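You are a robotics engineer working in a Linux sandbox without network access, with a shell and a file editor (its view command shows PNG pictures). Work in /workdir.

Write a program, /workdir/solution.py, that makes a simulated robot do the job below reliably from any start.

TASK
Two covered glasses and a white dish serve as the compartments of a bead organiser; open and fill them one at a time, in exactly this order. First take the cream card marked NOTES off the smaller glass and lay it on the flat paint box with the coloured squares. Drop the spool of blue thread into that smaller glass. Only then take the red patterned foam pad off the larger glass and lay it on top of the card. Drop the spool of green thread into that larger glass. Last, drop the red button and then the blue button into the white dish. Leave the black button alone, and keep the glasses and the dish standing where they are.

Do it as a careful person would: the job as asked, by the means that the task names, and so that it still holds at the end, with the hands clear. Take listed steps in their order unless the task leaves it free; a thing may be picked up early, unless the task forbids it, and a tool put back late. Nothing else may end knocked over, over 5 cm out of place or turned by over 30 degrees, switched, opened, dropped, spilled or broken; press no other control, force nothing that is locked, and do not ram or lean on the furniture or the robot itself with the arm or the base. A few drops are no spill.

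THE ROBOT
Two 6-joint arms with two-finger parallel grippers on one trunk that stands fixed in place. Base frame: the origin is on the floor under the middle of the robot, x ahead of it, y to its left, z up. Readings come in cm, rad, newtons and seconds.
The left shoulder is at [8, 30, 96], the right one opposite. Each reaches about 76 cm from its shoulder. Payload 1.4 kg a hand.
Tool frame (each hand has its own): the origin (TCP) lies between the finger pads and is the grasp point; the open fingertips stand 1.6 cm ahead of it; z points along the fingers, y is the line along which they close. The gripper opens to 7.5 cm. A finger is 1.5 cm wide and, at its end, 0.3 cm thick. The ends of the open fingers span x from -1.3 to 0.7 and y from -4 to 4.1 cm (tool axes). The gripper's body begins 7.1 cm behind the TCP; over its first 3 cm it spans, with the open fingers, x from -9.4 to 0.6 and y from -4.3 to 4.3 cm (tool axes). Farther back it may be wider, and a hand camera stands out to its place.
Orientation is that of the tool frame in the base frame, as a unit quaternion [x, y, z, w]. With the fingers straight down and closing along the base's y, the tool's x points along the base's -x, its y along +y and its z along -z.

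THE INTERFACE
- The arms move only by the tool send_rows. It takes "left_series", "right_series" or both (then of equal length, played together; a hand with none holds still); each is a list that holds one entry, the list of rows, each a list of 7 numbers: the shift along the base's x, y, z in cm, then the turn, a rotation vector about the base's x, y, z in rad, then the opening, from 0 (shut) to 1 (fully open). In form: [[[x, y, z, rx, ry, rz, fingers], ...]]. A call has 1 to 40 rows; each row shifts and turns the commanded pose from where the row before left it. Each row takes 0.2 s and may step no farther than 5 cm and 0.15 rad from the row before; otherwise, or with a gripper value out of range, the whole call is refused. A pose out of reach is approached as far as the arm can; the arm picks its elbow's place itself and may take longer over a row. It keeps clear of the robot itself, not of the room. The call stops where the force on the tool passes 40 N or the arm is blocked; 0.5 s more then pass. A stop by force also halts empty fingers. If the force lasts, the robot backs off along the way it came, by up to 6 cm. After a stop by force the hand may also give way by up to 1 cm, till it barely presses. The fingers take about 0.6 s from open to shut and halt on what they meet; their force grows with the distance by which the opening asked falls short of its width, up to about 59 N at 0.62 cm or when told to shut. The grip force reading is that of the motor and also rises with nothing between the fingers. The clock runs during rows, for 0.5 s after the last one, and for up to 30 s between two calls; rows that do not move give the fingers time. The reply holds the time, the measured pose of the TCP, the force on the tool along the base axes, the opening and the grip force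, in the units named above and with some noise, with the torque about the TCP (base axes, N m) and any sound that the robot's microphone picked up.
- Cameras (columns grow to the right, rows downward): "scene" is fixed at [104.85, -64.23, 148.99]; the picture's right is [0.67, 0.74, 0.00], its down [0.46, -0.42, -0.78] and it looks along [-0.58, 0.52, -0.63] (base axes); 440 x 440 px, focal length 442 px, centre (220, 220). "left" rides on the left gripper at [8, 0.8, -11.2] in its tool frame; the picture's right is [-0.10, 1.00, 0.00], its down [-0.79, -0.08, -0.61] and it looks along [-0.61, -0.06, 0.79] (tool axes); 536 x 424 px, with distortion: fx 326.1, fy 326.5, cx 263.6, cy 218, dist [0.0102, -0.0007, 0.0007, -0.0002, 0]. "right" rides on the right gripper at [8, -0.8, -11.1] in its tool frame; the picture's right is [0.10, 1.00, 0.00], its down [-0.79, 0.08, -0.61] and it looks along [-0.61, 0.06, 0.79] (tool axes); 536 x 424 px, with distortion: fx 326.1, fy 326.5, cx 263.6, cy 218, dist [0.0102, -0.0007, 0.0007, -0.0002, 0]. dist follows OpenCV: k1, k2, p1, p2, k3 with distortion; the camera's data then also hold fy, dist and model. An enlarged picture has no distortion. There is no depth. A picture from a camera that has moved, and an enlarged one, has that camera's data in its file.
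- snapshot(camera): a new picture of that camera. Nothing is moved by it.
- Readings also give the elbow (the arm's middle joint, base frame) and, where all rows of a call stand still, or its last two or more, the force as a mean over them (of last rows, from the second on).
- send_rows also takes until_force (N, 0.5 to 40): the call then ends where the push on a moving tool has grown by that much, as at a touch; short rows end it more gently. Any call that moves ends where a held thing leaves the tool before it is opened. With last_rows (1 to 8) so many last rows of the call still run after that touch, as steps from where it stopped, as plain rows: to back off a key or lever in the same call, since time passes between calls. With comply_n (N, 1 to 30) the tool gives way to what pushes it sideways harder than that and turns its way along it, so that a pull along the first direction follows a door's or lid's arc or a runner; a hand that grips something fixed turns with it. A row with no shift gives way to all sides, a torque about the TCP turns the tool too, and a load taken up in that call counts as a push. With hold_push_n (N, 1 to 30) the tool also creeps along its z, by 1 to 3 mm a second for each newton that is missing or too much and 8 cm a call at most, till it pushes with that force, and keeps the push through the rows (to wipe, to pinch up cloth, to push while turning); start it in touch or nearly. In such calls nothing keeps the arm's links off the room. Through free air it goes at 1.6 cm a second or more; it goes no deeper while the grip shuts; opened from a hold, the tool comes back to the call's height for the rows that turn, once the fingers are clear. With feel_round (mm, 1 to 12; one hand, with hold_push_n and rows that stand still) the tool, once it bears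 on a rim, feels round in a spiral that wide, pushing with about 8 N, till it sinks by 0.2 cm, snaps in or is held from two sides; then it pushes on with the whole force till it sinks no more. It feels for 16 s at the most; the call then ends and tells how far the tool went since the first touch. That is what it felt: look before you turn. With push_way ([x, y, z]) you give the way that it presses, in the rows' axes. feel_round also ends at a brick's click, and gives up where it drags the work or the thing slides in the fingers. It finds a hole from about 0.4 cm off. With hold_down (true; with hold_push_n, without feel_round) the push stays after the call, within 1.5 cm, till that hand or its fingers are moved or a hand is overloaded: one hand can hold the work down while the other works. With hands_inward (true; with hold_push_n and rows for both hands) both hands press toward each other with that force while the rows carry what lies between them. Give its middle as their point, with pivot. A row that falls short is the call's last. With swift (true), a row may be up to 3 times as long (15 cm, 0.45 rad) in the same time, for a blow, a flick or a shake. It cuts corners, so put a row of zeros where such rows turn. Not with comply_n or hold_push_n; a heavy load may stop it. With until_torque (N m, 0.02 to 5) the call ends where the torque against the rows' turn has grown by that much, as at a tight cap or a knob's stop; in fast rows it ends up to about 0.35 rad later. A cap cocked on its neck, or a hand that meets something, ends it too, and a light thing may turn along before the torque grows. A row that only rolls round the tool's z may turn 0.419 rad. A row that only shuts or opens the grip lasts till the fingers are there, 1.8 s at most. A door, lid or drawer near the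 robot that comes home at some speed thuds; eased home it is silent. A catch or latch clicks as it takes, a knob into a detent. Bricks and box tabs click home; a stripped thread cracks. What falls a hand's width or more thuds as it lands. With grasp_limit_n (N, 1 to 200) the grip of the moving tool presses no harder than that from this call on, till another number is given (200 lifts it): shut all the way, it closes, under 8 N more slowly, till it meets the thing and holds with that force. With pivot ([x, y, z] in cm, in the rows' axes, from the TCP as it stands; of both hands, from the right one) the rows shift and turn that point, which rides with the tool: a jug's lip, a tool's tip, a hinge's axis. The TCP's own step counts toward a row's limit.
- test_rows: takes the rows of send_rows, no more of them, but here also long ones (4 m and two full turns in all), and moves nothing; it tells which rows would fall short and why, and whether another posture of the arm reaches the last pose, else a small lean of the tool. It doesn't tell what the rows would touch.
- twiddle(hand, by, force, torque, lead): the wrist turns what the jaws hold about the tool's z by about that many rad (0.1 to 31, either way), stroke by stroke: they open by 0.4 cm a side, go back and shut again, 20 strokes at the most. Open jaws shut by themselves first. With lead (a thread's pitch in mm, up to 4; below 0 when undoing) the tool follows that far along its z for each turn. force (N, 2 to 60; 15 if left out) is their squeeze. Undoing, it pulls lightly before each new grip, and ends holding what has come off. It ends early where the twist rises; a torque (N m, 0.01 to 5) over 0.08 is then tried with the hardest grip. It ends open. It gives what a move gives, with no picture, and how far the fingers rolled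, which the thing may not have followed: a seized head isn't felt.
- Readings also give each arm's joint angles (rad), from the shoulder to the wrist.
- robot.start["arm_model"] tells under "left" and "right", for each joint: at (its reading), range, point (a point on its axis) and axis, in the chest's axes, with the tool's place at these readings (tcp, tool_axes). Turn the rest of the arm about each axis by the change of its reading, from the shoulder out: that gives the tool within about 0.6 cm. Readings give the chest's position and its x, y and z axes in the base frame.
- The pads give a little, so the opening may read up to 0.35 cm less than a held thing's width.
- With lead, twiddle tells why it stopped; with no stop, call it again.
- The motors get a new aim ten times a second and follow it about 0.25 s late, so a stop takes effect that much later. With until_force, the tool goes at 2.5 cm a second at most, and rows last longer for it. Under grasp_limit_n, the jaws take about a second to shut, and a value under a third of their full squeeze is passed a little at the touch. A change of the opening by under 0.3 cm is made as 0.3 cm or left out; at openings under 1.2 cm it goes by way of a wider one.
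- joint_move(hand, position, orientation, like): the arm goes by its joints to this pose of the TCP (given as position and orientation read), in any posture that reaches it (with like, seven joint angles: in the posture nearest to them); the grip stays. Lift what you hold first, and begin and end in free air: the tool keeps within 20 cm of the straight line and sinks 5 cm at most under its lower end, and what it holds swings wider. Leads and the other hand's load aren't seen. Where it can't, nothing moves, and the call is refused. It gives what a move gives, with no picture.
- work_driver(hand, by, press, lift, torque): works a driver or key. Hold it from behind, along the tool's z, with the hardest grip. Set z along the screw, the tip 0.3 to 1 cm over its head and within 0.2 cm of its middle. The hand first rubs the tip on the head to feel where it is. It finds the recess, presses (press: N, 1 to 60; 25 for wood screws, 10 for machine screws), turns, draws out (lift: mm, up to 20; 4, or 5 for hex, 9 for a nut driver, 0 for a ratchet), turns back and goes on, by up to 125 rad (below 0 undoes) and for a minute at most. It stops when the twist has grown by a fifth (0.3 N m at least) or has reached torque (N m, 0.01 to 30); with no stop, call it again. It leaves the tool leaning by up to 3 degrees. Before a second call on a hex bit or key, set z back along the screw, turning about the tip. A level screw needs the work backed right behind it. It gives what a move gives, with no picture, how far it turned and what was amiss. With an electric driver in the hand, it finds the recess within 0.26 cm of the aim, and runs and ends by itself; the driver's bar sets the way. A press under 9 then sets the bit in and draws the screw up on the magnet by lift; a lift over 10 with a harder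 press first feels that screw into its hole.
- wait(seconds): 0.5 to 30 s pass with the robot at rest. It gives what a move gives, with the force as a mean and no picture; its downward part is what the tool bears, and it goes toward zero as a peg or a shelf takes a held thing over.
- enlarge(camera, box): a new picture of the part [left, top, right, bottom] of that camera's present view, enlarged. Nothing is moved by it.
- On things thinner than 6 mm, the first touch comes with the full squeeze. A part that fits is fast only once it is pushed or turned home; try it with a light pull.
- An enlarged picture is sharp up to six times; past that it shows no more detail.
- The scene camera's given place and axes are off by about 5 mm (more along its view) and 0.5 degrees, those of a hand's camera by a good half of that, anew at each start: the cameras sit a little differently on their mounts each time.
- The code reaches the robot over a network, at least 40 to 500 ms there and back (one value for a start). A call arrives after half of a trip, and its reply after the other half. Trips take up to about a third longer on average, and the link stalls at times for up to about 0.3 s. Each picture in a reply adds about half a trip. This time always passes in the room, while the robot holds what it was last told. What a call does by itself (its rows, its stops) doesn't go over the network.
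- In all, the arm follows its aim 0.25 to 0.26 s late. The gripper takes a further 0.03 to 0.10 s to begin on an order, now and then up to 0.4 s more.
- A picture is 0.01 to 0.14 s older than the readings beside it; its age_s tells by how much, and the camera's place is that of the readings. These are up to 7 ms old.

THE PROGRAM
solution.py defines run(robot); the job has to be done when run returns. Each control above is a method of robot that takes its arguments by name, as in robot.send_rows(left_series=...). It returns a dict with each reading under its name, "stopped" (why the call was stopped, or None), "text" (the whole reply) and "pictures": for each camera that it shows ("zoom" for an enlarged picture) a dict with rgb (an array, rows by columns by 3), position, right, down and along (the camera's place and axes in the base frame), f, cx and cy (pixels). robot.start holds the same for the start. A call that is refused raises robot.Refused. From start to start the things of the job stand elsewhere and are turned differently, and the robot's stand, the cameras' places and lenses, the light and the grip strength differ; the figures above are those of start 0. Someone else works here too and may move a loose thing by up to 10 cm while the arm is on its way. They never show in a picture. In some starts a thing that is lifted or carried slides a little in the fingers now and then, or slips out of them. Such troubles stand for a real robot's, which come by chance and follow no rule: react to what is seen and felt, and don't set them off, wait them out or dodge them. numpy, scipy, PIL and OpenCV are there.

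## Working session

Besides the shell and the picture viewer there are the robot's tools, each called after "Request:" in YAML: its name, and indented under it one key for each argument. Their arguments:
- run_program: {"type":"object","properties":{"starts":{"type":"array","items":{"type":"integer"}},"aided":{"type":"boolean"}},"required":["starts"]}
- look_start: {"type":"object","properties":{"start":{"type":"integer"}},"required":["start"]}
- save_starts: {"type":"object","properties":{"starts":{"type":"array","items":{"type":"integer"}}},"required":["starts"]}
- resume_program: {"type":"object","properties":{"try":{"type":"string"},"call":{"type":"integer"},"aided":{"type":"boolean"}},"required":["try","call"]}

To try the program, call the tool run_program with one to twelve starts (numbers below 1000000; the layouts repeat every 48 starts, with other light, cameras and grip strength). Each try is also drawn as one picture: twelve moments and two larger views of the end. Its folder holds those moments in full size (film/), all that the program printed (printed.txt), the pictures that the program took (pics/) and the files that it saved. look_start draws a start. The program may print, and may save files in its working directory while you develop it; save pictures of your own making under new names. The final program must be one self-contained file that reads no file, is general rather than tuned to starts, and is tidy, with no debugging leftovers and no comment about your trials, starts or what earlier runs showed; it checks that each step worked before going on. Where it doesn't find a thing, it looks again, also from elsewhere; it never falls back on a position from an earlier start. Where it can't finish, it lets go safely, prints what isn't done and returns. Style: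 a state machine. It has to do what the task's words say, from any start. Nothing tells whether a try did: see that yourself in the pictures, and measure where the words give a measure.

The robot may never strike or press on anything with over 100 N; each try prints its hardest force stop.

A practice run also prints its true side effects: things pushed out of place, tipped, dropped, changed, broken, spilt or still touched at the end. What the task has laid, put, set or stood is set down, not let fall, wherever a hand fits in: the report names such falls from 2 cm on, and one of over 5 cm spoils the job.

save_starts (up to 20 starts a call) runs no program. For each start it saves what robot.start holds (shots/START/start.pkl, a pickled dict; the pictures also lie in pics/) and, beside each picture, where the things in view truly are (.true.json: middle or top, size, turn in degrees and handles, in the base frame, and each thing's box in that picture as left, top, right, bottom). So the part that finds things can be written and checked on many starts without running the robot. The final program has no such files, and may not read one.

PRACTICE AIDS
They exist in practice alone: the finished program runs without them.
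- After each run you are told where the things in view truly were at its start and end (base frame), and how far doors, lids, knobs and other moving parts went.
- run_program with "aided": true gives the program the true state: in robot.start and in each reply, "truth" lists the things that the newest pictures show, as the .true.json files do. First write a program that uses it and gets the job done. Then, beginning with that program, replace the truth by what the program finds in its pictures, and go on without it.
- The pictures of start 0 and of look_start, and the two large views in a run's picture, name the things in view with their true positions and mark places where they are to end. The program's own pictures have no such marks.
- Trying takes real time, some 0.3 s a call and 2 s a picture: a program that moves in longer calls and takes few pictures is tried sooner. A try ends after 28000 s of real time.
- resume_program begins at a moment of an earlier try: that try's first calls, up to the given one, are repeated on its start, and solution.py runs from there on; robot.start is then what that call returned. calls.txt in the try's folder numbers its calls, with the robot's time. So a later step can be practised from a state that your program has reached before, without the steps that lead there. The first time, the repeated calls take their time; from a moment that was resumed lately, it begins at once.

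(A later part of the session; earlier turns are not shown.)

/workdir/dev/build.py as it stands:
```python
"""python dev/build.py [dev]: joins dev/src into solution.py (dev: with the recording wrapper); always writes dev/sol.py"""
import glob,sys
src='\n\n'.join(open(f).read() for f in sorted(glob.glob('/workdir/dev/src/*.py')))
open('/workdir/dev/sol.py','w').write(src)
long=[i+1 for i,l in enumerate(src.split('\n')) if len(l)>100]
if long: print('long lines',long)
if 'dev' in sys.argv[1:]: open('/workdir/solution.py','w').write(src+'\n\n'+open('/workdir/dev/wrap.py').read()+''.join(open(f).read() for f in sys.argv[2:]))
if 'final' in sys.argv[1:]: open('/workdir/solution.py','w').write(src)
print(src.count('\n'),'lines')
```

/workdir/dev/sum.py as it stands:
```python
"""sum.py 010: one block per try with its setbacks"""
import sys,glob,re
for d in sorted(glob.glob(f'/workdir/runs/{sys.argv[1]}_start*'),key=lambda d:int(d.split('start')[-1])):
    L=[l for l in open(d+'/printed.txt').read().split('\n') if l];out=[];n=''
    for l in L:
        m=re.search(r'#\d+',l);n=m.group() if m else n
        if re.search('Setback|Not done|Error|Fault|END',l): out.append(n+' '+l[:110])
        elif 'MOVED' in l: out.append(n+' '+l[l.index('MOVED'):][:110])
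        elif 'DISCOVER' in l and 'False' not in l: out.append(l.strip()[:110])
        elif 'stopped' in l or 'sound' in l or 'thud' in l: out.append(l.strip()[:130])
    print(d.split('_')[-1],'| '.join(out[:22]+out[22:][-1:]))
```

Request:
run_program:
  starts: [3035,3036,3037,3038,3040,3041,3043,3049,3050,3059,3067,3033]

```text
start 3035: the program ran to its end; ended at 413 s after 184 calls; force stops 0; side effects: none; picture: runs/022_start3035/film.png
truly, at the start (base frame, cm): chipboard journal card middle [51.7, 43.9, 88.1], turned 101.0 degrees; paint box middle [56.9, 27.0, 80.8], turned 180.0 degrees; thread spool middle [51.4, 55.9, 82.1], turned -179.0 degrees; glass of colour wash middle [51.7, 43.9, 84.0], turned 11.0 degrees; damask foam stamp middle [53.4, 7.7, 89.6], turned 107.0 degrees; thread spool middle [42.8, -4.4, 82.1], turned -92.0 degrees; rinse glass middle [53.4, 7.7, 84.6], turned 107.0 degrees; button middle [51.0, -25.7, 80.2], turned -32.0 degrees; glue dish middle [55.3, -5.2, 81.5], turned 133.0 degrees; button middle [42.3, 20.8, 80.2], turned -41.0 degrees; button middle [64.0, 60.8, 80.2], turned -90.0 degrees
truly, at the end (base frame, cm): chipboard journal card middle [57.5, 29.4, 81.7], turned 27.0 degrees; paint box middle [56.9, 27.0, 80.8], turned 180.0 degrees; thread spool middle [51.3, 44.0, 83.3], turned 158.0 degrees; glass of colour wash middle [51.7, 43.9, 84.0], turned 11.0 degrees; damask foam stamp middle [58.3, 30.0, 82.2], turned 121.0 degrees; thread spool middle [53.6, 7.1, 82.6], turned 44.0 degrees; rinse glass middle [53.4, 7.7, 84.6], turned 107.0 degrees; button middle [55.2, -6.4, 81.0], turned -24.0 degrees; glue dish middle [55.3, -5.2, 81.5], turned 133.0 degrees; button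 middle [56.9, -4.7, 81.0], turned 167.0 degrees
truly, parts that move: sienna brayer roller turns from 0 (shut) to 360 (open) degrees: 0 at the start, 0 to 0 on the way, 0 at the end

start 3036: the program ran to its end; ended at 457 s after 172 calls; force stops 0; side effects: none; picture: runs/022_start3036/film.png
truly, at the start (base frame, cm): chipboard journal card middle [55.4, 24.6, 88.1], turned 108.0 degrees; paint box middle [55.0, 7.8, 80.8], turned -14.0 degrees; thread spool middle [59.6, 33.0, 82.1], turned -111.0 degrees; glass of colour wash middle [55.4, 24.6, 84.0], turned 18.0 degrees; damask foam stamp middle [56.6, -7.5, 89.6], turned 120.0 degrees; thread spool middle [41.7, -9.1, 82.1], turned -163.0 degrees; rinse glass middle [56.6, -7.5, 84.6], turned 120.0 degrees; button middle [41.7, -13.9, 80.2], turned -136.0 degrees; glue dish middle [53.6, -35.5, 81.5], turned 58.0 degrees; button middle [39.1, 1.1, 80.2], turned -17.0 degrees; button middle [59.0, 47.1, 80.2], turned -90.0 degrees; bottom tea-dyed page middle [81.0, -28.5, 80.0], its own corners [[66.7, -18.2, 80.0], [67.4, -39.8, 80.1], [95.3, -38.8, 80.0], [94.6, -17.2, 80.0]], 100% lying open; middle tea-dyed page middle [81.3, -28.9, 80.1], its own corners [[67.4, -18.0, 80.0], [67.3, -39.6, 80.1], [95.2, -39.8, 80.0], [95.3, -18.2, 80.1]], 100% lying open; top tea-dyed page middle [81.6, -29.3, 80.1], its own corners [[68.2, -17.8, 80.1], [67.1, -39.4, 80.1], [95.0, -40.8, 80.1], [96.1, -19.2, 80.1]], 100% lying open; sienna brayer middle [77.5, -4.0, 81.3], turned -89.0 degrees
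truly, at the end (base frame, cm): chipboard journal card middle [54.4, 4.8, 81.7], turned 143.0 degrees; paint box middle [55.0, 7.8, 80.8], turned -15.0 degrees; thread spool middle [54.9, 25.6, 83.3], turned -119.0 degrees; glass of colour wash middle [55.4, 24.6, 84.0], turned 18.0 degrees; damask foam stamp middle [55.0, 5.3, 82.2], turned 82.0 degrees; thread spool middle [57.5, -6.7, 83.3], turned -179.0 degrees; rinse glass middle [56.6, -7.5, 84.6], turned 120.0 degrees; button middle [53.5, -36.4, 81.0], turned -62.0 degrees; glue dish middle [53.6, -35.5, 81.5], turned 58.0 degrees; button middle [53.6, -34.2, 81.0], turned -121.0 degrees; button middle [59.0, 47.1, 80.2], turned -90.0 degrees
truly, parts that move: sienna brayer roller turns from 0 (shut) to 360 (open) degrees: 0 at the start, 0 to 0 on the way, 0 at the end; spare black brayer roller turns from 0 (shut) to 360 (open) degrees: 0 at the start, 0 to 0 on the way, 0 at the end

start 3037: the program ran to its end; ended at 399 s after 183 calls; force stops 0; side effects: none; picture: runs/022_start3037/film.png
truly, at the start (base frame, cm): chipboard journal card middle [55.1, 27.7, 88.1], turned 76.0 degrees; paint box middle [67.2, 7.8, 80.8], turned 13.0 degrees; thread spool middle [67.3, 33.2, 82.1], turned -65.0 degrees; glass of colour wash middle [55.1, 27.7, 84.0], turned -15.0 degrees; damask foam stamp middle [50.2, -13.0, 89.6], turned 145.0 degrees; thread spool middle [63.5, -20.0, 82.1], turned 3.0 degrees; rinse glass middle [50.2, -13.0, 84.6], turned 145.0 degrees; button middle [51.4, -30.0, 80.2], turned 39.0 degrees; glue dish middle [63.4, -34.9, 81.5], turned -13.0 degrees; button middle [64.6, -4.4, 80.2], turned -79.0 degrees; button middle [69.0, 42.3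, 80.2], turned -90.0 degrees
truly, at the end (base frame, cm): chipboard journal card middle [67.5, 5.6, 81.6], turned 12.0 degrees; paint box middle [67.1, 7.8, 80.8], turned 13.0 degrees; thread spool middle [54.3, 26.6, 83.3], turned -149.0 degrees; glass of colour wash middle [55.1, 27.7, 84.0], turned -15.0 degrees; damask foam stamp middle [68.3, 5.9, 82.2], turned 111.0 degrees; thread spool middle [50.5, -12.9, 83.3], turned 19.0 degrees; rinse glass middle [50.2, -13.0, 84.6], turned 145.0 degrees; button middle [63.4, -35.8, 81.0], turned 2.0 degrees; glue dish middle [63.4, -34.9, 81.5], turned -13.0 degrees; button middle [63.0, -34.3, 81.2], turned -28.0 degrees
truly, parts that move: sienna brayer roller turns from 0 (shut) to 360 (open) degrees: 0 at the start, 0 to 0 on the way, 0 at the end; spare black brayer roller turns from 0 (shut) to 360 (open) degrees: 0 at the start, 0 to 0 on the way, 0 at the end

start 3038: the program ran to its end; ended at 397 s after 175 calls; force stops 0; side effects: none; picture: runs/022_start3038/film.png
truly, at the start (base frame, cm): chipboard journal card middle [50.2, 41.8, 88.1], turned 130.0 degrees; paint box middle [49.6, 24.9, 80.8], turned 6.0 degrees; thread spool middle [56.0, 55.2, 82.1], turned -63.0 degrees; glass of colour wash middle [50.2, 41.8, 84.0], turned 40.0 degrees; damask foam stamp middle [54.2, 8.1, 89.6], turned -56.0 degrees; thread spool middle [43.5, -0.4, 82.1], turned -48.0 degrees; rinse glass middle [54.2, 8.1, 84.6], turned -56.0 degrees; button middle [52.8, -10.0, 80.2], turned -110.0 degrees; glue dish middle [55.4, -19.3, 81.5], turned 74.0 degrees; button middle [40.0, 10.4, 80.2], turned -45.0 degrees; button middle [59.0, 58.4, 80.2], turned -90.0 degrees;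 sienna brayer middle [77.5, -14.0, 81.3], turned -89.0 degrees; bottom tea-dyed page middle [81.0, -38.5, 80.0], its own corners [[66.7, -28.2, 80.0], [67.4, -49.8, 80.1], [95.3, -48.8, 80.0], [94.6, -27.2, 80.0]], 100% lying open; middle tea-dyed page middle [81.3, -38.9, 80.1], its own corners [[67.4, -28.0, 80.0], [67.3, -49.6, 80.1], [95.2, -49.8, 80.0], [95.3, -28.2, 80.1]], 100% lying open; top tea-dyed page middle [81.6, -39.3, 80.1], its own corners [[68.2, -27.8, 80.1], [67.1, -49.4, 80.1], [95.0, -50.8, 80.1], [96.1, -29.2, 80.1]], 100% lying open
truly, at the end (base frame, cm): chipboard journal card middle [49.6, 22.1, 81.7], turned -178.0 degrees; paint box middle [49.5, 24.8, 80.8], turned 6.0 degrees; thread spool middle [50.4, 41.9, 83.3], turned -71.0 degrees; glass of colour wash middle [50.2, 41.8, 84.0], turned 40.0 degrees; damask foam stamp middle [50.0, 22.6, 82.2], turned -83.0 degrees; thread spool middle [54.3, 7.6, 82.6], turned 27.0 degrees; rinse glass middle [54.2, 8.1, 84.6], turned -56.0 degrees; button middle [55.3, -20.2, 81.0], turned -116.0 degrees; glue dish middle [55.4, -19.3, 81.5], turned 74.0 degrees; button middle [55.5, -18.3, 81.2], turned 64.0 degrees; button middle [59.0, 58.4, 80.2], turned -90.0 degrees
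truly, parts that move: sienna brayer roller turns from 0 (shut) to 360 (open) degrees: 0 at the start, 0 to 0 on the way, 0 at the end

start 3040: the program ran to its end; ended at 457 s after 176 calls; force stops 0; side effects: none; picture: runs/022_start3040/film.png
truly, at the start (base frame, cm): chipboard journal card middle [55.7, 27.1, 88.1], turned 8.0 degrees; paint box middle [52.5, 10.3, 80.8], turned 6.0 degrees; thread spool middle [60.9, 38.4, 82.1], turned -62.0 degrees; glass of colour wash middle [55.7, 27.1, 84.0], turned -82.0 degrees; damask foam stamp middle [43.7, -9.6, 89.6], turned -35.0 degrees; thread spool middle [58.3, -22.6, 82.1], turned 145.0 degrees; rinse glass middle [43.7, -9.6, 84.6], turned -35.0 degrees; button middle [42.3, -30.4, 80.2], turned -14.0 degrees; glue dish middle [60.0, -36.0, 81.5], turned -149.0 degrees; button middle [51.0, -0.2, 80.2], turned -105.0 degrees; button middle [59.0, 45.3, 80.2], turned -90.0 degrees; bottom tea-dyed page middle [81.0, -28.5, 80.0], its own corners [[66.7, -18.2, 80.0], [67.4, -39.8, 80.1], [95.3, -38.8, 80.0], [94.6, -17.2, 80.0]], 100% lying open; middle tea-dyed page middle [81.3, -28.9, 80.1], its own corners [[67.4, -18.0, 80.0], [67.3, -39.6, 80.1], [95.2, -39.8, 80.0], [95.3, -18.2, 80.1]], 100% lying open; top tea-dyed page middle [81.6, -29.3, 80.1], its own corners [[68.2, -17.8, 80.1], [67.1, -39.4, 80.1], [95.0, -40.8, 80.1], [96.1, -19.2, 80.1]], 100% lying open; sienna brayer middle [77.5, -4.0, 81.3], turned -89.0 degrees
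truly, at the end (base frame, cm): chipboard journal card middle [52.8, 7.5, 81.7], turned -3.0 degrees; paint box middle [52.5, 10.3, 80.8], turned 6.0 degrees; thread spool middle [56.4, 27.1, 83.3], turned -69.0 degrees; glass of colour wash middle [55.7, 27.1, 84.0], turned -82.0 degrees; damask foam stamp middle [52.2, 7.1, 82.2], turned 58.0 degrees; thread spool middle [42.8, -8.1, 83.3], turned 151.0 degrees; rinse glass middle [43.7, -9.6, 84.6], turned -35.0 degrees; button middle [60.0, -37.2, 81.0], turned -29.0 degrees; glue dish middle [60.0, -36.0, 81.5], turned -149.0 degrees; button middle [59.8, -35.4, 81.2], turned -143.0 degrees; button middle [59.0, 45.3, 80.2], turned -90.0 degrees
truly, parts that move: spare black brayer roller turns from 0 (shut) to 360 (open) degrees: 0 at the start, 0 to 0 on the way, 0 at the end; sienna brayer roller turns from 0 (shut) to 360 (open) degrees: 0 at the start, 0 to 0 on the way, 0 at the end

start 3041: the program ran to its end; ended at 399 s after 170 calls; force stops 0; side effects: none; picture: runs/022_start3041/film.png
truly, at the start (base frame, cm): chipboard journal card middle [40.0, 45.6, 88.1], turned 170.0 degrees; paint box middle [53.7, 31.0, 80.8], turned 9.0 degrees; thread spool middle [59.6, 52.9, 82.1], turned 142.0 degrees; glass of colour wash middle [40.0, 45.6, 84.0], turned 80.0 degrees; damask foam stamp middle [43.8, 9.6, 89.6], turned 171.0 degrees; thread spool middle [50.8, -6.7, 82.1], turned -103.0 degrees; rinse glass middle [43.8, 9.6, 84.6], turned 171.0 degrees; button middle [49.5, -15.5, 80.2], turned -179.0 degrees; glue dish middle [56.5, 2.7, 81.5], turned -118.0 degrees; button middle [39.7, 26.9, 80.2], turned 65.0 degrees; spare black brayer middle [76.8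, -49.0, 81.3], turned -87.0 degrees; button middle [59.0, 72.0, 80.2], turned -90.0 degrees; bottom tea-dyed page middle [81.0, -28.5, 80.0], its own corners [[66.7, -18.2, 80.0], [67.4, -39.8, 80.1], [95.3, -38.8, 80.0], [94.6, -17.2, 80.0]], 100% lying open; middle tea-dyed page middle [81.3, -28.9, 80.1], its own corners [[67.4, -18.0, 80.0], [67.3, -39.6, 80.1], [95.2, -39.8, 80.0], [95.3, -18.2, 80.1]], 100% lying open; top tea-dyed page middle [81.6, -29.3, 80.1], its own corners [[68.2, -17.8, 80.1], [67.1, -39.4, 80.1], [95.0, -40.8, 80.1], [96.1, -19.2, 80.1]], 100% lying open; sienna brayer middle [77.5, -4.0, 81.3], turned -89.0 degrees
truly, at the end (base frame, cm): chipboard journal card middle [53.8, 28.0, 81.7], turned 176.0 degrees; paint box middle [53.7, 31.0, 80.8], turned 9.0 degrees; thread spool middle [40.4, 45.9, 83.3], turned 158.0 degrees; glass of colour wash middle [40.0, 45.6, 84.0], turned 80.0 degrees; damask foam stamp middle [53.3, 27.5, 82.2], turned -110.0 degrees; thread spool middle [44.2, 9.4, 83.3], turned -108.0 degrees; rinse glass middle [43.8, 9.6, 84.6], turned 171.0 degrees; button middle [56.7, 2.0, 81.0], turned -139.0 degrees; glue dish middle [56.5, 2.7, 81.5], turned -118.0 degrees; button middle [57.1, 4.0, 81.2], turned 96.0 degrees
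truly, parts that move: sienna brayer roller turns from 0 (shut) to 360 (open) degrees: 0 at the start, 0 to 0 on the way, 0 at the end

start 3043: the program ran to its end; ended at 364 s after 166 calls; force stops 0; side effects: none; picture: runs/022_start3043/film.png
truly, at the start (base frame, cm): chipboard journal card middle [52.8, 15.5, 88.1], turned -105.0 degrees; paint box middle [47.5, -0.4, 80.8], turned 23.0 degrees; thread spool middle [57.0, 29.1, 82.1], turned -108.0 degrees; glass of colour wash middle [52.8, 15.5, 84.0], turned 165.0 degrees; damask foam stamp middle [41.0, -26.6, 89.6], turned 86.0 degrees; thread spool middle [47.7, -34.5, 82.1], turned -12.0 degrees; rinse glass middle [41.0, -26.6, 84.6], turned 86.0 degrees; button middle [38.8, -40.3, 80.2], turned -35.0 degrees; glue dish middle [59.8, -36.3, 81.5], turned -172.0 degrees; button middle [40.4, -18.7, 80.2], turned -22.0 degrees; button middle [59.0, 36.8, 80.2], turned -90.0 degrees
truly, at the end (base frame, cm): chipboard journal card middle [47.9, -2.9, 81.6], turned -155.0 degrees; paint box middle [47.5, -0.4, 80.8], turned 23.0 degrees; thread spool middle [51.8, 15.6, 83.3], turned -137.0 degrees; glass of colour wash middle [52.8, 15.5, 84.0], turned 165.0 degrees; damask foam stamp middle [47.6, -2.4, 82.2], turned 105.0 degrees; thread spool middle [41.6, -26.6, 83.3], turned -7.0 degrees; rinse glass middle [41.0, -26.6, 84.6], turned 86.0 degrees; button middle [59.6, -37.3, 81.0], turned -88.0 degrees; glue dish middle [59.8, -36.3, 81.5], turned -172.0 degrees; button middle [59.7, -35.3, 81.2], turned 92.0 degrees; button middle [59.0, 36.8, 80.2], turned -90.0 degrees
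truly, parts that move: sienna brayer roller turns from 0 (shut) to 360 (open) degrees: 0 at the start, 0 to 0 on the way, 0 at the end; spare black brayer roller turns from 0 (shut) to 360 (open) degrees: 0 at the start, 0 to 0 on the way, 0 at the end

start 3049: the program ran to its end; ended at 428 s after 175 calls; force stops 0; side effects: none; picture: runs/022_start3049/film.png
truly, at the start (base frame, cm): chipboard journal card middle [52.1, 13.5, 88.1], turned -26.0 degrees; paint box middle [66.6, -0.9, 80.8], turned -84.0 degrees; thread spool middle [66.2, 32.3, 82.1], turned -173.0 degrees; glass of colour wash middle [52.1, 13.5, 84.0], turned -116.0 degrees; damask foam stamp middle [67.1, -17.8, 89.6], turned 116.0 degrees; thread spool middle [48.2, -19.3, 82.1], turned -148.0 degrees; rinse glass middle [67.1, -17.8, 84.6], turned 116.0 degrees; button middle [51.2, -47.5, 80.2], turned -122.0 degrees; glue dish middle [64.8, -40.9, 81.5], turned 42.0 degrees; button middle [50.1, 4.4, 80.2], turned 43.0 degrees
truly, at the end (base frame, cm): chipboard journal card middle [64.4, -1.3, 81.7], turned -12.0 degrees; paint box middle [66.6, -0.9, 80.8], turned -84.0 degrees; thread spool middle [52.8, 13.5, 83.3], turned 167.0 degrees; glass of colour wash middle [52.1, 13.5, 84.0], turned -116.0 degrees; damask foam stamp middle [64.9, -1.2, 82.2], turned 94.0 degrees; thread spool middle [68.0, -17.8, 82.6], turned -154.0 degrees; rinse glass middle [67.1, -17.8, 84.6], turned 116.0 degrees; button middle [64.5, -42.0, 81.0], turned -159.0 degrees; glue dish middle [64.8, -40.9, 81.5], turned 41.0 degrees; button middle [65.0, -39.3, 81.0], turned 165.0 degrees
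truly, parts that move: sienna brayer roller turns from 0 (shut) to 360 (open) degrees: 0 at the start, 0 to 0 on the way, 0 at the end

start 3050: the program ran to its end; ended at 396 s after 172 calls; force stops 0; side effects: none; picture: runs/022_start3050/film.png
truly, at the start (base frame, cm): chipboard journal card middle [51.6, 35.7, 88.1], turned 17.0 degrees; paint box middle [51.7, 7.3, 80.8], turned -13.0 degrees; thread spool middle [41.6, 35.0, 82.1], turned 88.0 degrees; glass of colour wash middle [51.6, 35.7, 84.0], turned -73.0 degrees; damask foam stamp middle [44.0, -19.1, 89.6], turned 73.0 degrees; thread spool middle [52.2, -20.0, 82.1], turned -72.0 degrees; rinse glass middle [44.0, -19.1, 84.6], turned 73.0 degrees; button middle [44.8, -32.0, 80.2], turned 155.0 degrees; glue dish middle [55.5, -34.0, 81.5], turned -126.0 degrees; button middle [38.2, 3.2, 80.2], turned 32.0 degrees; button middle [55.7, 43.0, 80.2], turned -90.0 degrees; sienna brayer middle [77.5, -14.0, 81.3], turned -89.0 degrees; bottom tea-dyed page middle [81.0, -38.5, 80.0], its own corners [[66.7, -28.2, 80.0], [67.4, -49.8, 80.1], [95.3, -48.8, 80.0], [94.6, -27.2, 80.0]], 100% lying open; middle tea-dyed page middle [81.3, -38.9, 80.1], its own corners [[67.4, -28.0, 80.0], [67.3, -49.6, 80.1], [95.2, -49.8, 80.0], [95.3, -28.2, 80.1]], 100% lying open; top tea-dyed page middle [81.6, -39.3, 80.1], its own corners [[68.2, -27.8, 80.1], [67.1, -49.4, 80.1], [95.0, -50.8, 80.1], [96.1, -29.2, 80.1]], 100% lying open
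truly, at the end (base frame, cm): chipboard journal card middle [50.8, 5.0, 81.7], turned -3.0 degrees; paint box middle [51.6, 7.2, 80.8], turned -13.0 degrees; thread spool middle [51.9, 35.9, 83.3], turned 63.0 degrees; glass of colour wash middle [51.6, 35.7, 84.0], turned -73.0 degrees; damask foam stamp middle [51.3, 5.1, 82.2], turned 90.0 degrees; thread spool middle [43.9, -18.9, 83.3], turned -58.0 degrees; rinse glass middle [44.0, -19.1, 84.6], turned 73.0 degrees; button middle [55.5, -34.6, 81.0], turned -108.0 degrees; glue dish middle [55.5, -34.0, 81.5], turned -126.0 degrees; button middle [55.3, -32.7, 81.2], turned -65.0 degrees; button middle [55.7, 43.0, 80.2], turned -90.0 degrees
truly, parts that move: sienna brayer roller turns from 0 (shut) to 360 (open) degrees: 0 at the start, 0 to 0 on the way, 0 at the end

start 3059: the program ran to its end; ended at 414 s after 176 calls; force stops 0; side effects: none; picture: runs/022_start3059/film.png
truly, at the start (base frame, cm): chipboard journal card middle [65.7, 41.8, 88.1], turned 93.0 degrees; paint box middle [58.2, 18.3, 80.8], turned 56.0 degrees; thread spool middle [49.3, 36.8, 82.1], turned 43.0 degrees; glass of colour wash middle [65.7, 41.8, 84.0], turned 3.0 degrees; damask foam stamp middle [47.0, -2.5, 89.6], turned -51.0 degrees; thread spool middle [63.6, -14.2, 82.1], turned -82.0 degrees; rinse glass middle [47.0, -2.5, 84.6], turned -51.0 degrees; button middle [57.2, -25.8, 80.2], turned 31.0 degrees; glue dish middle [65.3, -26.7, 81.5], turned 75.0 degrees; button middle [42.9, 6.7, 80.2], turned 13.0 degrees
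truly, at the end (base frame, cm): chipboard journal card middle [61.0, 16.5, 81.7], turned 36.0 degrees; paint box middle [58.2, 18.3, 80.8], turned 56.0 degrees; thread spool middle [65.7, 41.5, 82.6], turned 120.0 degrees; glass of colour wash middle [65.7, 41.8, 84.0], turned 3.0 degrees; damask foam stamp middle [61.2, 16.9, 82.2], turned -63.0 degrees; thread spool middle [46.5, -3.1, 82.6], turned -58.0 degrees; rinse glass middle [47.0, -2.5, 84.6], turned -51.0 degrees; button middle [66.3, -27.9, 81.0], turned -67.0 degrees; glue dish middle [65.3, -26.7, 81.5], turned 75.0 degrees; button middle [66.1, -25.7, 81.0], turned -176.0 degrees
truly, parts that move: sienna brayer roller turns from 0 (shut) to 360 (open) degrees: 0 at the start, 0 to 0 on the way, 0 at the end

start 3067: the program ran to its end; ended at 443 s after 181 calls; force stops 0; side effects: none; picture: runs/022_start3067/film.png
truly, at the start (base frame, cm): chipboard journal card middle [51.3, 46.8, 88.1], turned 155.0 degrees; paint box middle [56.9, 23.0, 80.8], turned 12.0 degrees; thread spool middle [49.4, 55.9, 82.1], turned -2.0 degrees; glass of colour wash middle [51.3, 46.8, 84.0], turned 65.0 degrees; damask foam stamp middle [53.5, 6.4, 89.6], turned 91.0 degrees; thread spool middle [45.2, -7.3, 82.1], turned 155.0 degrees; rinse glass middle [53.5, 6.4, 84.6], turned 91.0 degrees; button middle [43.5, -1.8, 80.2], turned -32.0 degrees; glue dish middle [64.0, -7.3, 81.5], turned 136.0 degrees; button middle [44.5, 7.1, 80.2], turned 176.0 degrees; button middle [64.0, 60.5, 80.2], turned -90.0 degrees; sienna brayer middle [82.5, -14.0, 81.3], turned -89.0 degrees
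truly, at the end (base frame, cm): chipboard journal card middle [57.5, 20.2, 81.7], turned 172.0 degrees; paint box middle [56.9, 23.0, 80.8], turned 12.0 degrees; thread spool middle [52.1, 45.7, 83.3], turned 4.0 degrees; glass of colour wash middle [51.3, 46.8, 84.0], turned 65.0 degrees; damask foam stamp middle [57.8, 20.6, 82.2], turned 78.0 degrees; thread spool middle [53.6, 6.1, 83.3], turned -179.0 degrees; rinse glass middle [53.5, 6.4, 84.6], turned 91.0 degrees; button middle [64.6, -8.4, 81.0], turned -13.0 degrees; glue dish middle [64.0, -7.3, 81.5], turned 136.0 degrees; button middle [64.8, -5.7, 81.0], turned 61.0 degrees
truly, parts that move: sienna brayer roller turns from 0 (shut) to 360 (open) degrees: 0 at the start, 0 to 0 on the way, 0 at the end

start 3033: the program ran to its end; ended at 375 s after 166 calls; force stops 0; side effects: none; picture: runs/022_start3033/film.png
truly, at the start (base frame, cm): chipboard journal card middle [47.3, 45.2, 88.1], turned -118.0 degrees; paint box middle [49.3, 29.8, 80.8], turned -12.0 degrees; thread spool middle [39.1, 48.0, 82.1], turned 120.0 degrees; glass of colour wash middle [47.3, 45.2, 84.0], turned 152.0 degrees; damask foam stamp middle [40.2, 6.5, 89.6], turned -1.0 degrees; thread spool middle [36.3, -7.0, 82.1], turned -173.0 degrees; rinse glass middle [40.2, 6.5, 84.6], turned -1.0 degrees; button middle [50.4, -5.0, 80.2], turned -78.0 degrees; glue dish middle [57.4, -16.5, 81.5], turned -101.0 degrees; button middle [54.0, 64.2, 80.2], turned -90.0 degrees; sienna brayer middle [72.5, -9.0, 81.3], turned -89.0 degrees; bottom tea-dyed page middle [76.0, -33.5, 80.0], its own corners [[61.7, -23.2, 80.0], [62.4, -44.8, 80.1], [90.3, -43.8, 80.0], [89.6, -22.2, 80.0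]], 100% lying open; middle tea-dyed page middle [76.3, -33.9, 80.1], its own corners [[62.4, -23.0, 80.0], [62.3, -44.6, 80.1], [90.2, -44.8, 80.0], [90.3, -23.2, 80.1]], 100% lying open; top tea-dyed page middle [76.6, -34.3, 80.1], its own corners [[63.2, -22.8, 80.1], [62.1, -44.4, 80.1], [90.0, -45.8, 80.1], [91.1, -24.2, 80.1]], 100% lying open; spare black brayer middle [71.8, -54.0, 81.3], turned -87.0 degrees
truly, at the end (base frame, cm): chipboard journal card middle [48.8, 27.4, 81.7], turned -172.0 degrees; paint box middle [49.3, 29.8, 80.8], turned -12.0 degrees; thread spool middle [47.1, 45.4, 83.3], turned 111.0 degrees; glass of colour wash middle [47.3, 45.2, 84.0], turned 152.0 degrees; damask foam stamp middle [48.3, 27.7, 82.2], turned 79.0 degrees; thread spool middle [40.5, 6.6, 83.3], turned -170.0 degrees; rinse glass middle [40.2, 6.6, 84.6], turned 0.0 degrees; button middle [57.6, -17.7, 81.0], turned -65.0 degrees; glue dish middle [57.4, -16.5, 81.5], turned -101.0 degrees; button middle [57.4, -15.6, 81.2], turned 129.0 degrees
truly, parts that move: sienna brayer roller turns from 0 (shut) to 360 (open) degrees: 0 at the start, 0 to 0 on the way, 0 at the end
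```

```bash
cd /workdir && python dev/sum.py 022 | cut -c1-700
```

```text
start3033 #165 END t=375 calls 167 cpu 41
start3035 #51 Setback in CARRY: the paint box is not seen where it was| #64 MOVED card [ 0.82 -0.23  0.03]| #102 MOVED foam pad [1.07 0.94 0.05]| #161 Setback in CARRY: the white dish is not seen where it was| #183 END t=412 calls 185 cpu 36
start3036 #62 MOVED card [ 0.41 -0.64  0.04]| #105 MOVED foam pad [1.02 0.23 0.09]| #171 END t=456 calls 173 cpu 38
start3037 #53 Setback in CARRY: the paint box is not seen where it was| #182 END t=399 calls 184 cpu 30
start3038 #102 MOVED foam pad [0.27 0.39 0.19]| #174 END t=397 calls 176 cpu 36
start3040 #53 Setback in CARRY: the paint box is not seen where it was| #67 MOVED card [ 0.74 -0.28  0.05]| #175 END t=457 calls 177 cpu 41
start3041 #60 MOVED card [ 0.54 -0.63  0.12]| #169 END t=399 calls 171 cpu 35
start3043 #165 END t=364 calls 167 cpu 34
start3049 #62 MOVED card [ 0.78 -0.05  0.09]| #106 MOVED foam pad [ 0.42 -0.03 -0.02]| #118 Setback in CARRY: the larger glass is not seen where it was| #174 END t=428 calls 176 cpu 38
start3050 #103 MOVED foam pad [ 0.95 -0.38  0.12]| #171 END t=396 calls 173 cpu 40
start3059 #58 MOVED card [0.9  0.12 0.07]| #90 Setback in CARRY: the card is not seen where it was| #103 MOVED foam pad [0.71 0.56 0.03]| #175 END t=414 calls 177 cpu 31
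start3067 #68 MOVED blue spool [-4.49 -7.54  0.01]| #68 Setback in GRASP: the blue spool has moved| #109 MOVED foam pad [0.58 0.37 0.03]| #180 END t=443 calls 182 cpu 38
```

```bash
cd /workdir && python dev/build.py final && head -32 solution.py && grep -nE "open\(|pickle|truth|print\(|import |TODO|debug|start [0-9]" solution.py; python -m pyflakes solution.py 2>&1 | head; md5sum solution.py
```

```text
1833 lines
"""Bead organiser: uncover two glasses, drop a spool into each and two buttons into a dish.

The arms' readings are off by degrees, so the program keeps one least-squares model of the
joints, the cameras and the things on the table, and refits it with every picture. A state
machine takes each step of the job through locate, approach, grasp, carry, release and verify.
Lengths are in cm, angles in rad, and poses in the base frame unless they are called local.
"""
import collections
import contextlib
import enum
import functools
import itertools
from dataclasses import dataclass, replace

import cv2
import numpy as np
from scipy.spatial.transform import Rotation

HANDS = ("left", "right")
TABLE = 80.0
WORK_MIDDLE = np.array([52.0, 10.0])
WORK_HALF = np.array([24.0, 76.0])
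UP = np.array([0.0, 0.0, 1.0])


# ---------------------------------------------------------------------------------------------
# Geometry
# ---------------------------------------------------------------------------------------------

def turn(axis, angle):
    """Rotation matrices about the x (0), y (1) or z (2) axis."""
    angle = np.asarray(angle, float)
8:import collections
9:import contextlib
10:import enum
11:import functools
12:import itertools
13:from dataclasses import dataclass, replace
15:import cv2
16:import numpy as np
17:from scipy.spatial.transform import Rotation
1582:                print(f"Setback in {state.name}: {setback}")
1585:                print(f"Fault in {state.name}: {fault!r}")
1755:            print(f"Not done: the {item.name} to the {target.name}")
python3.13: No module named pyflakes
dc6c59df92e409ab160085e6fa660f06  solution.py
```

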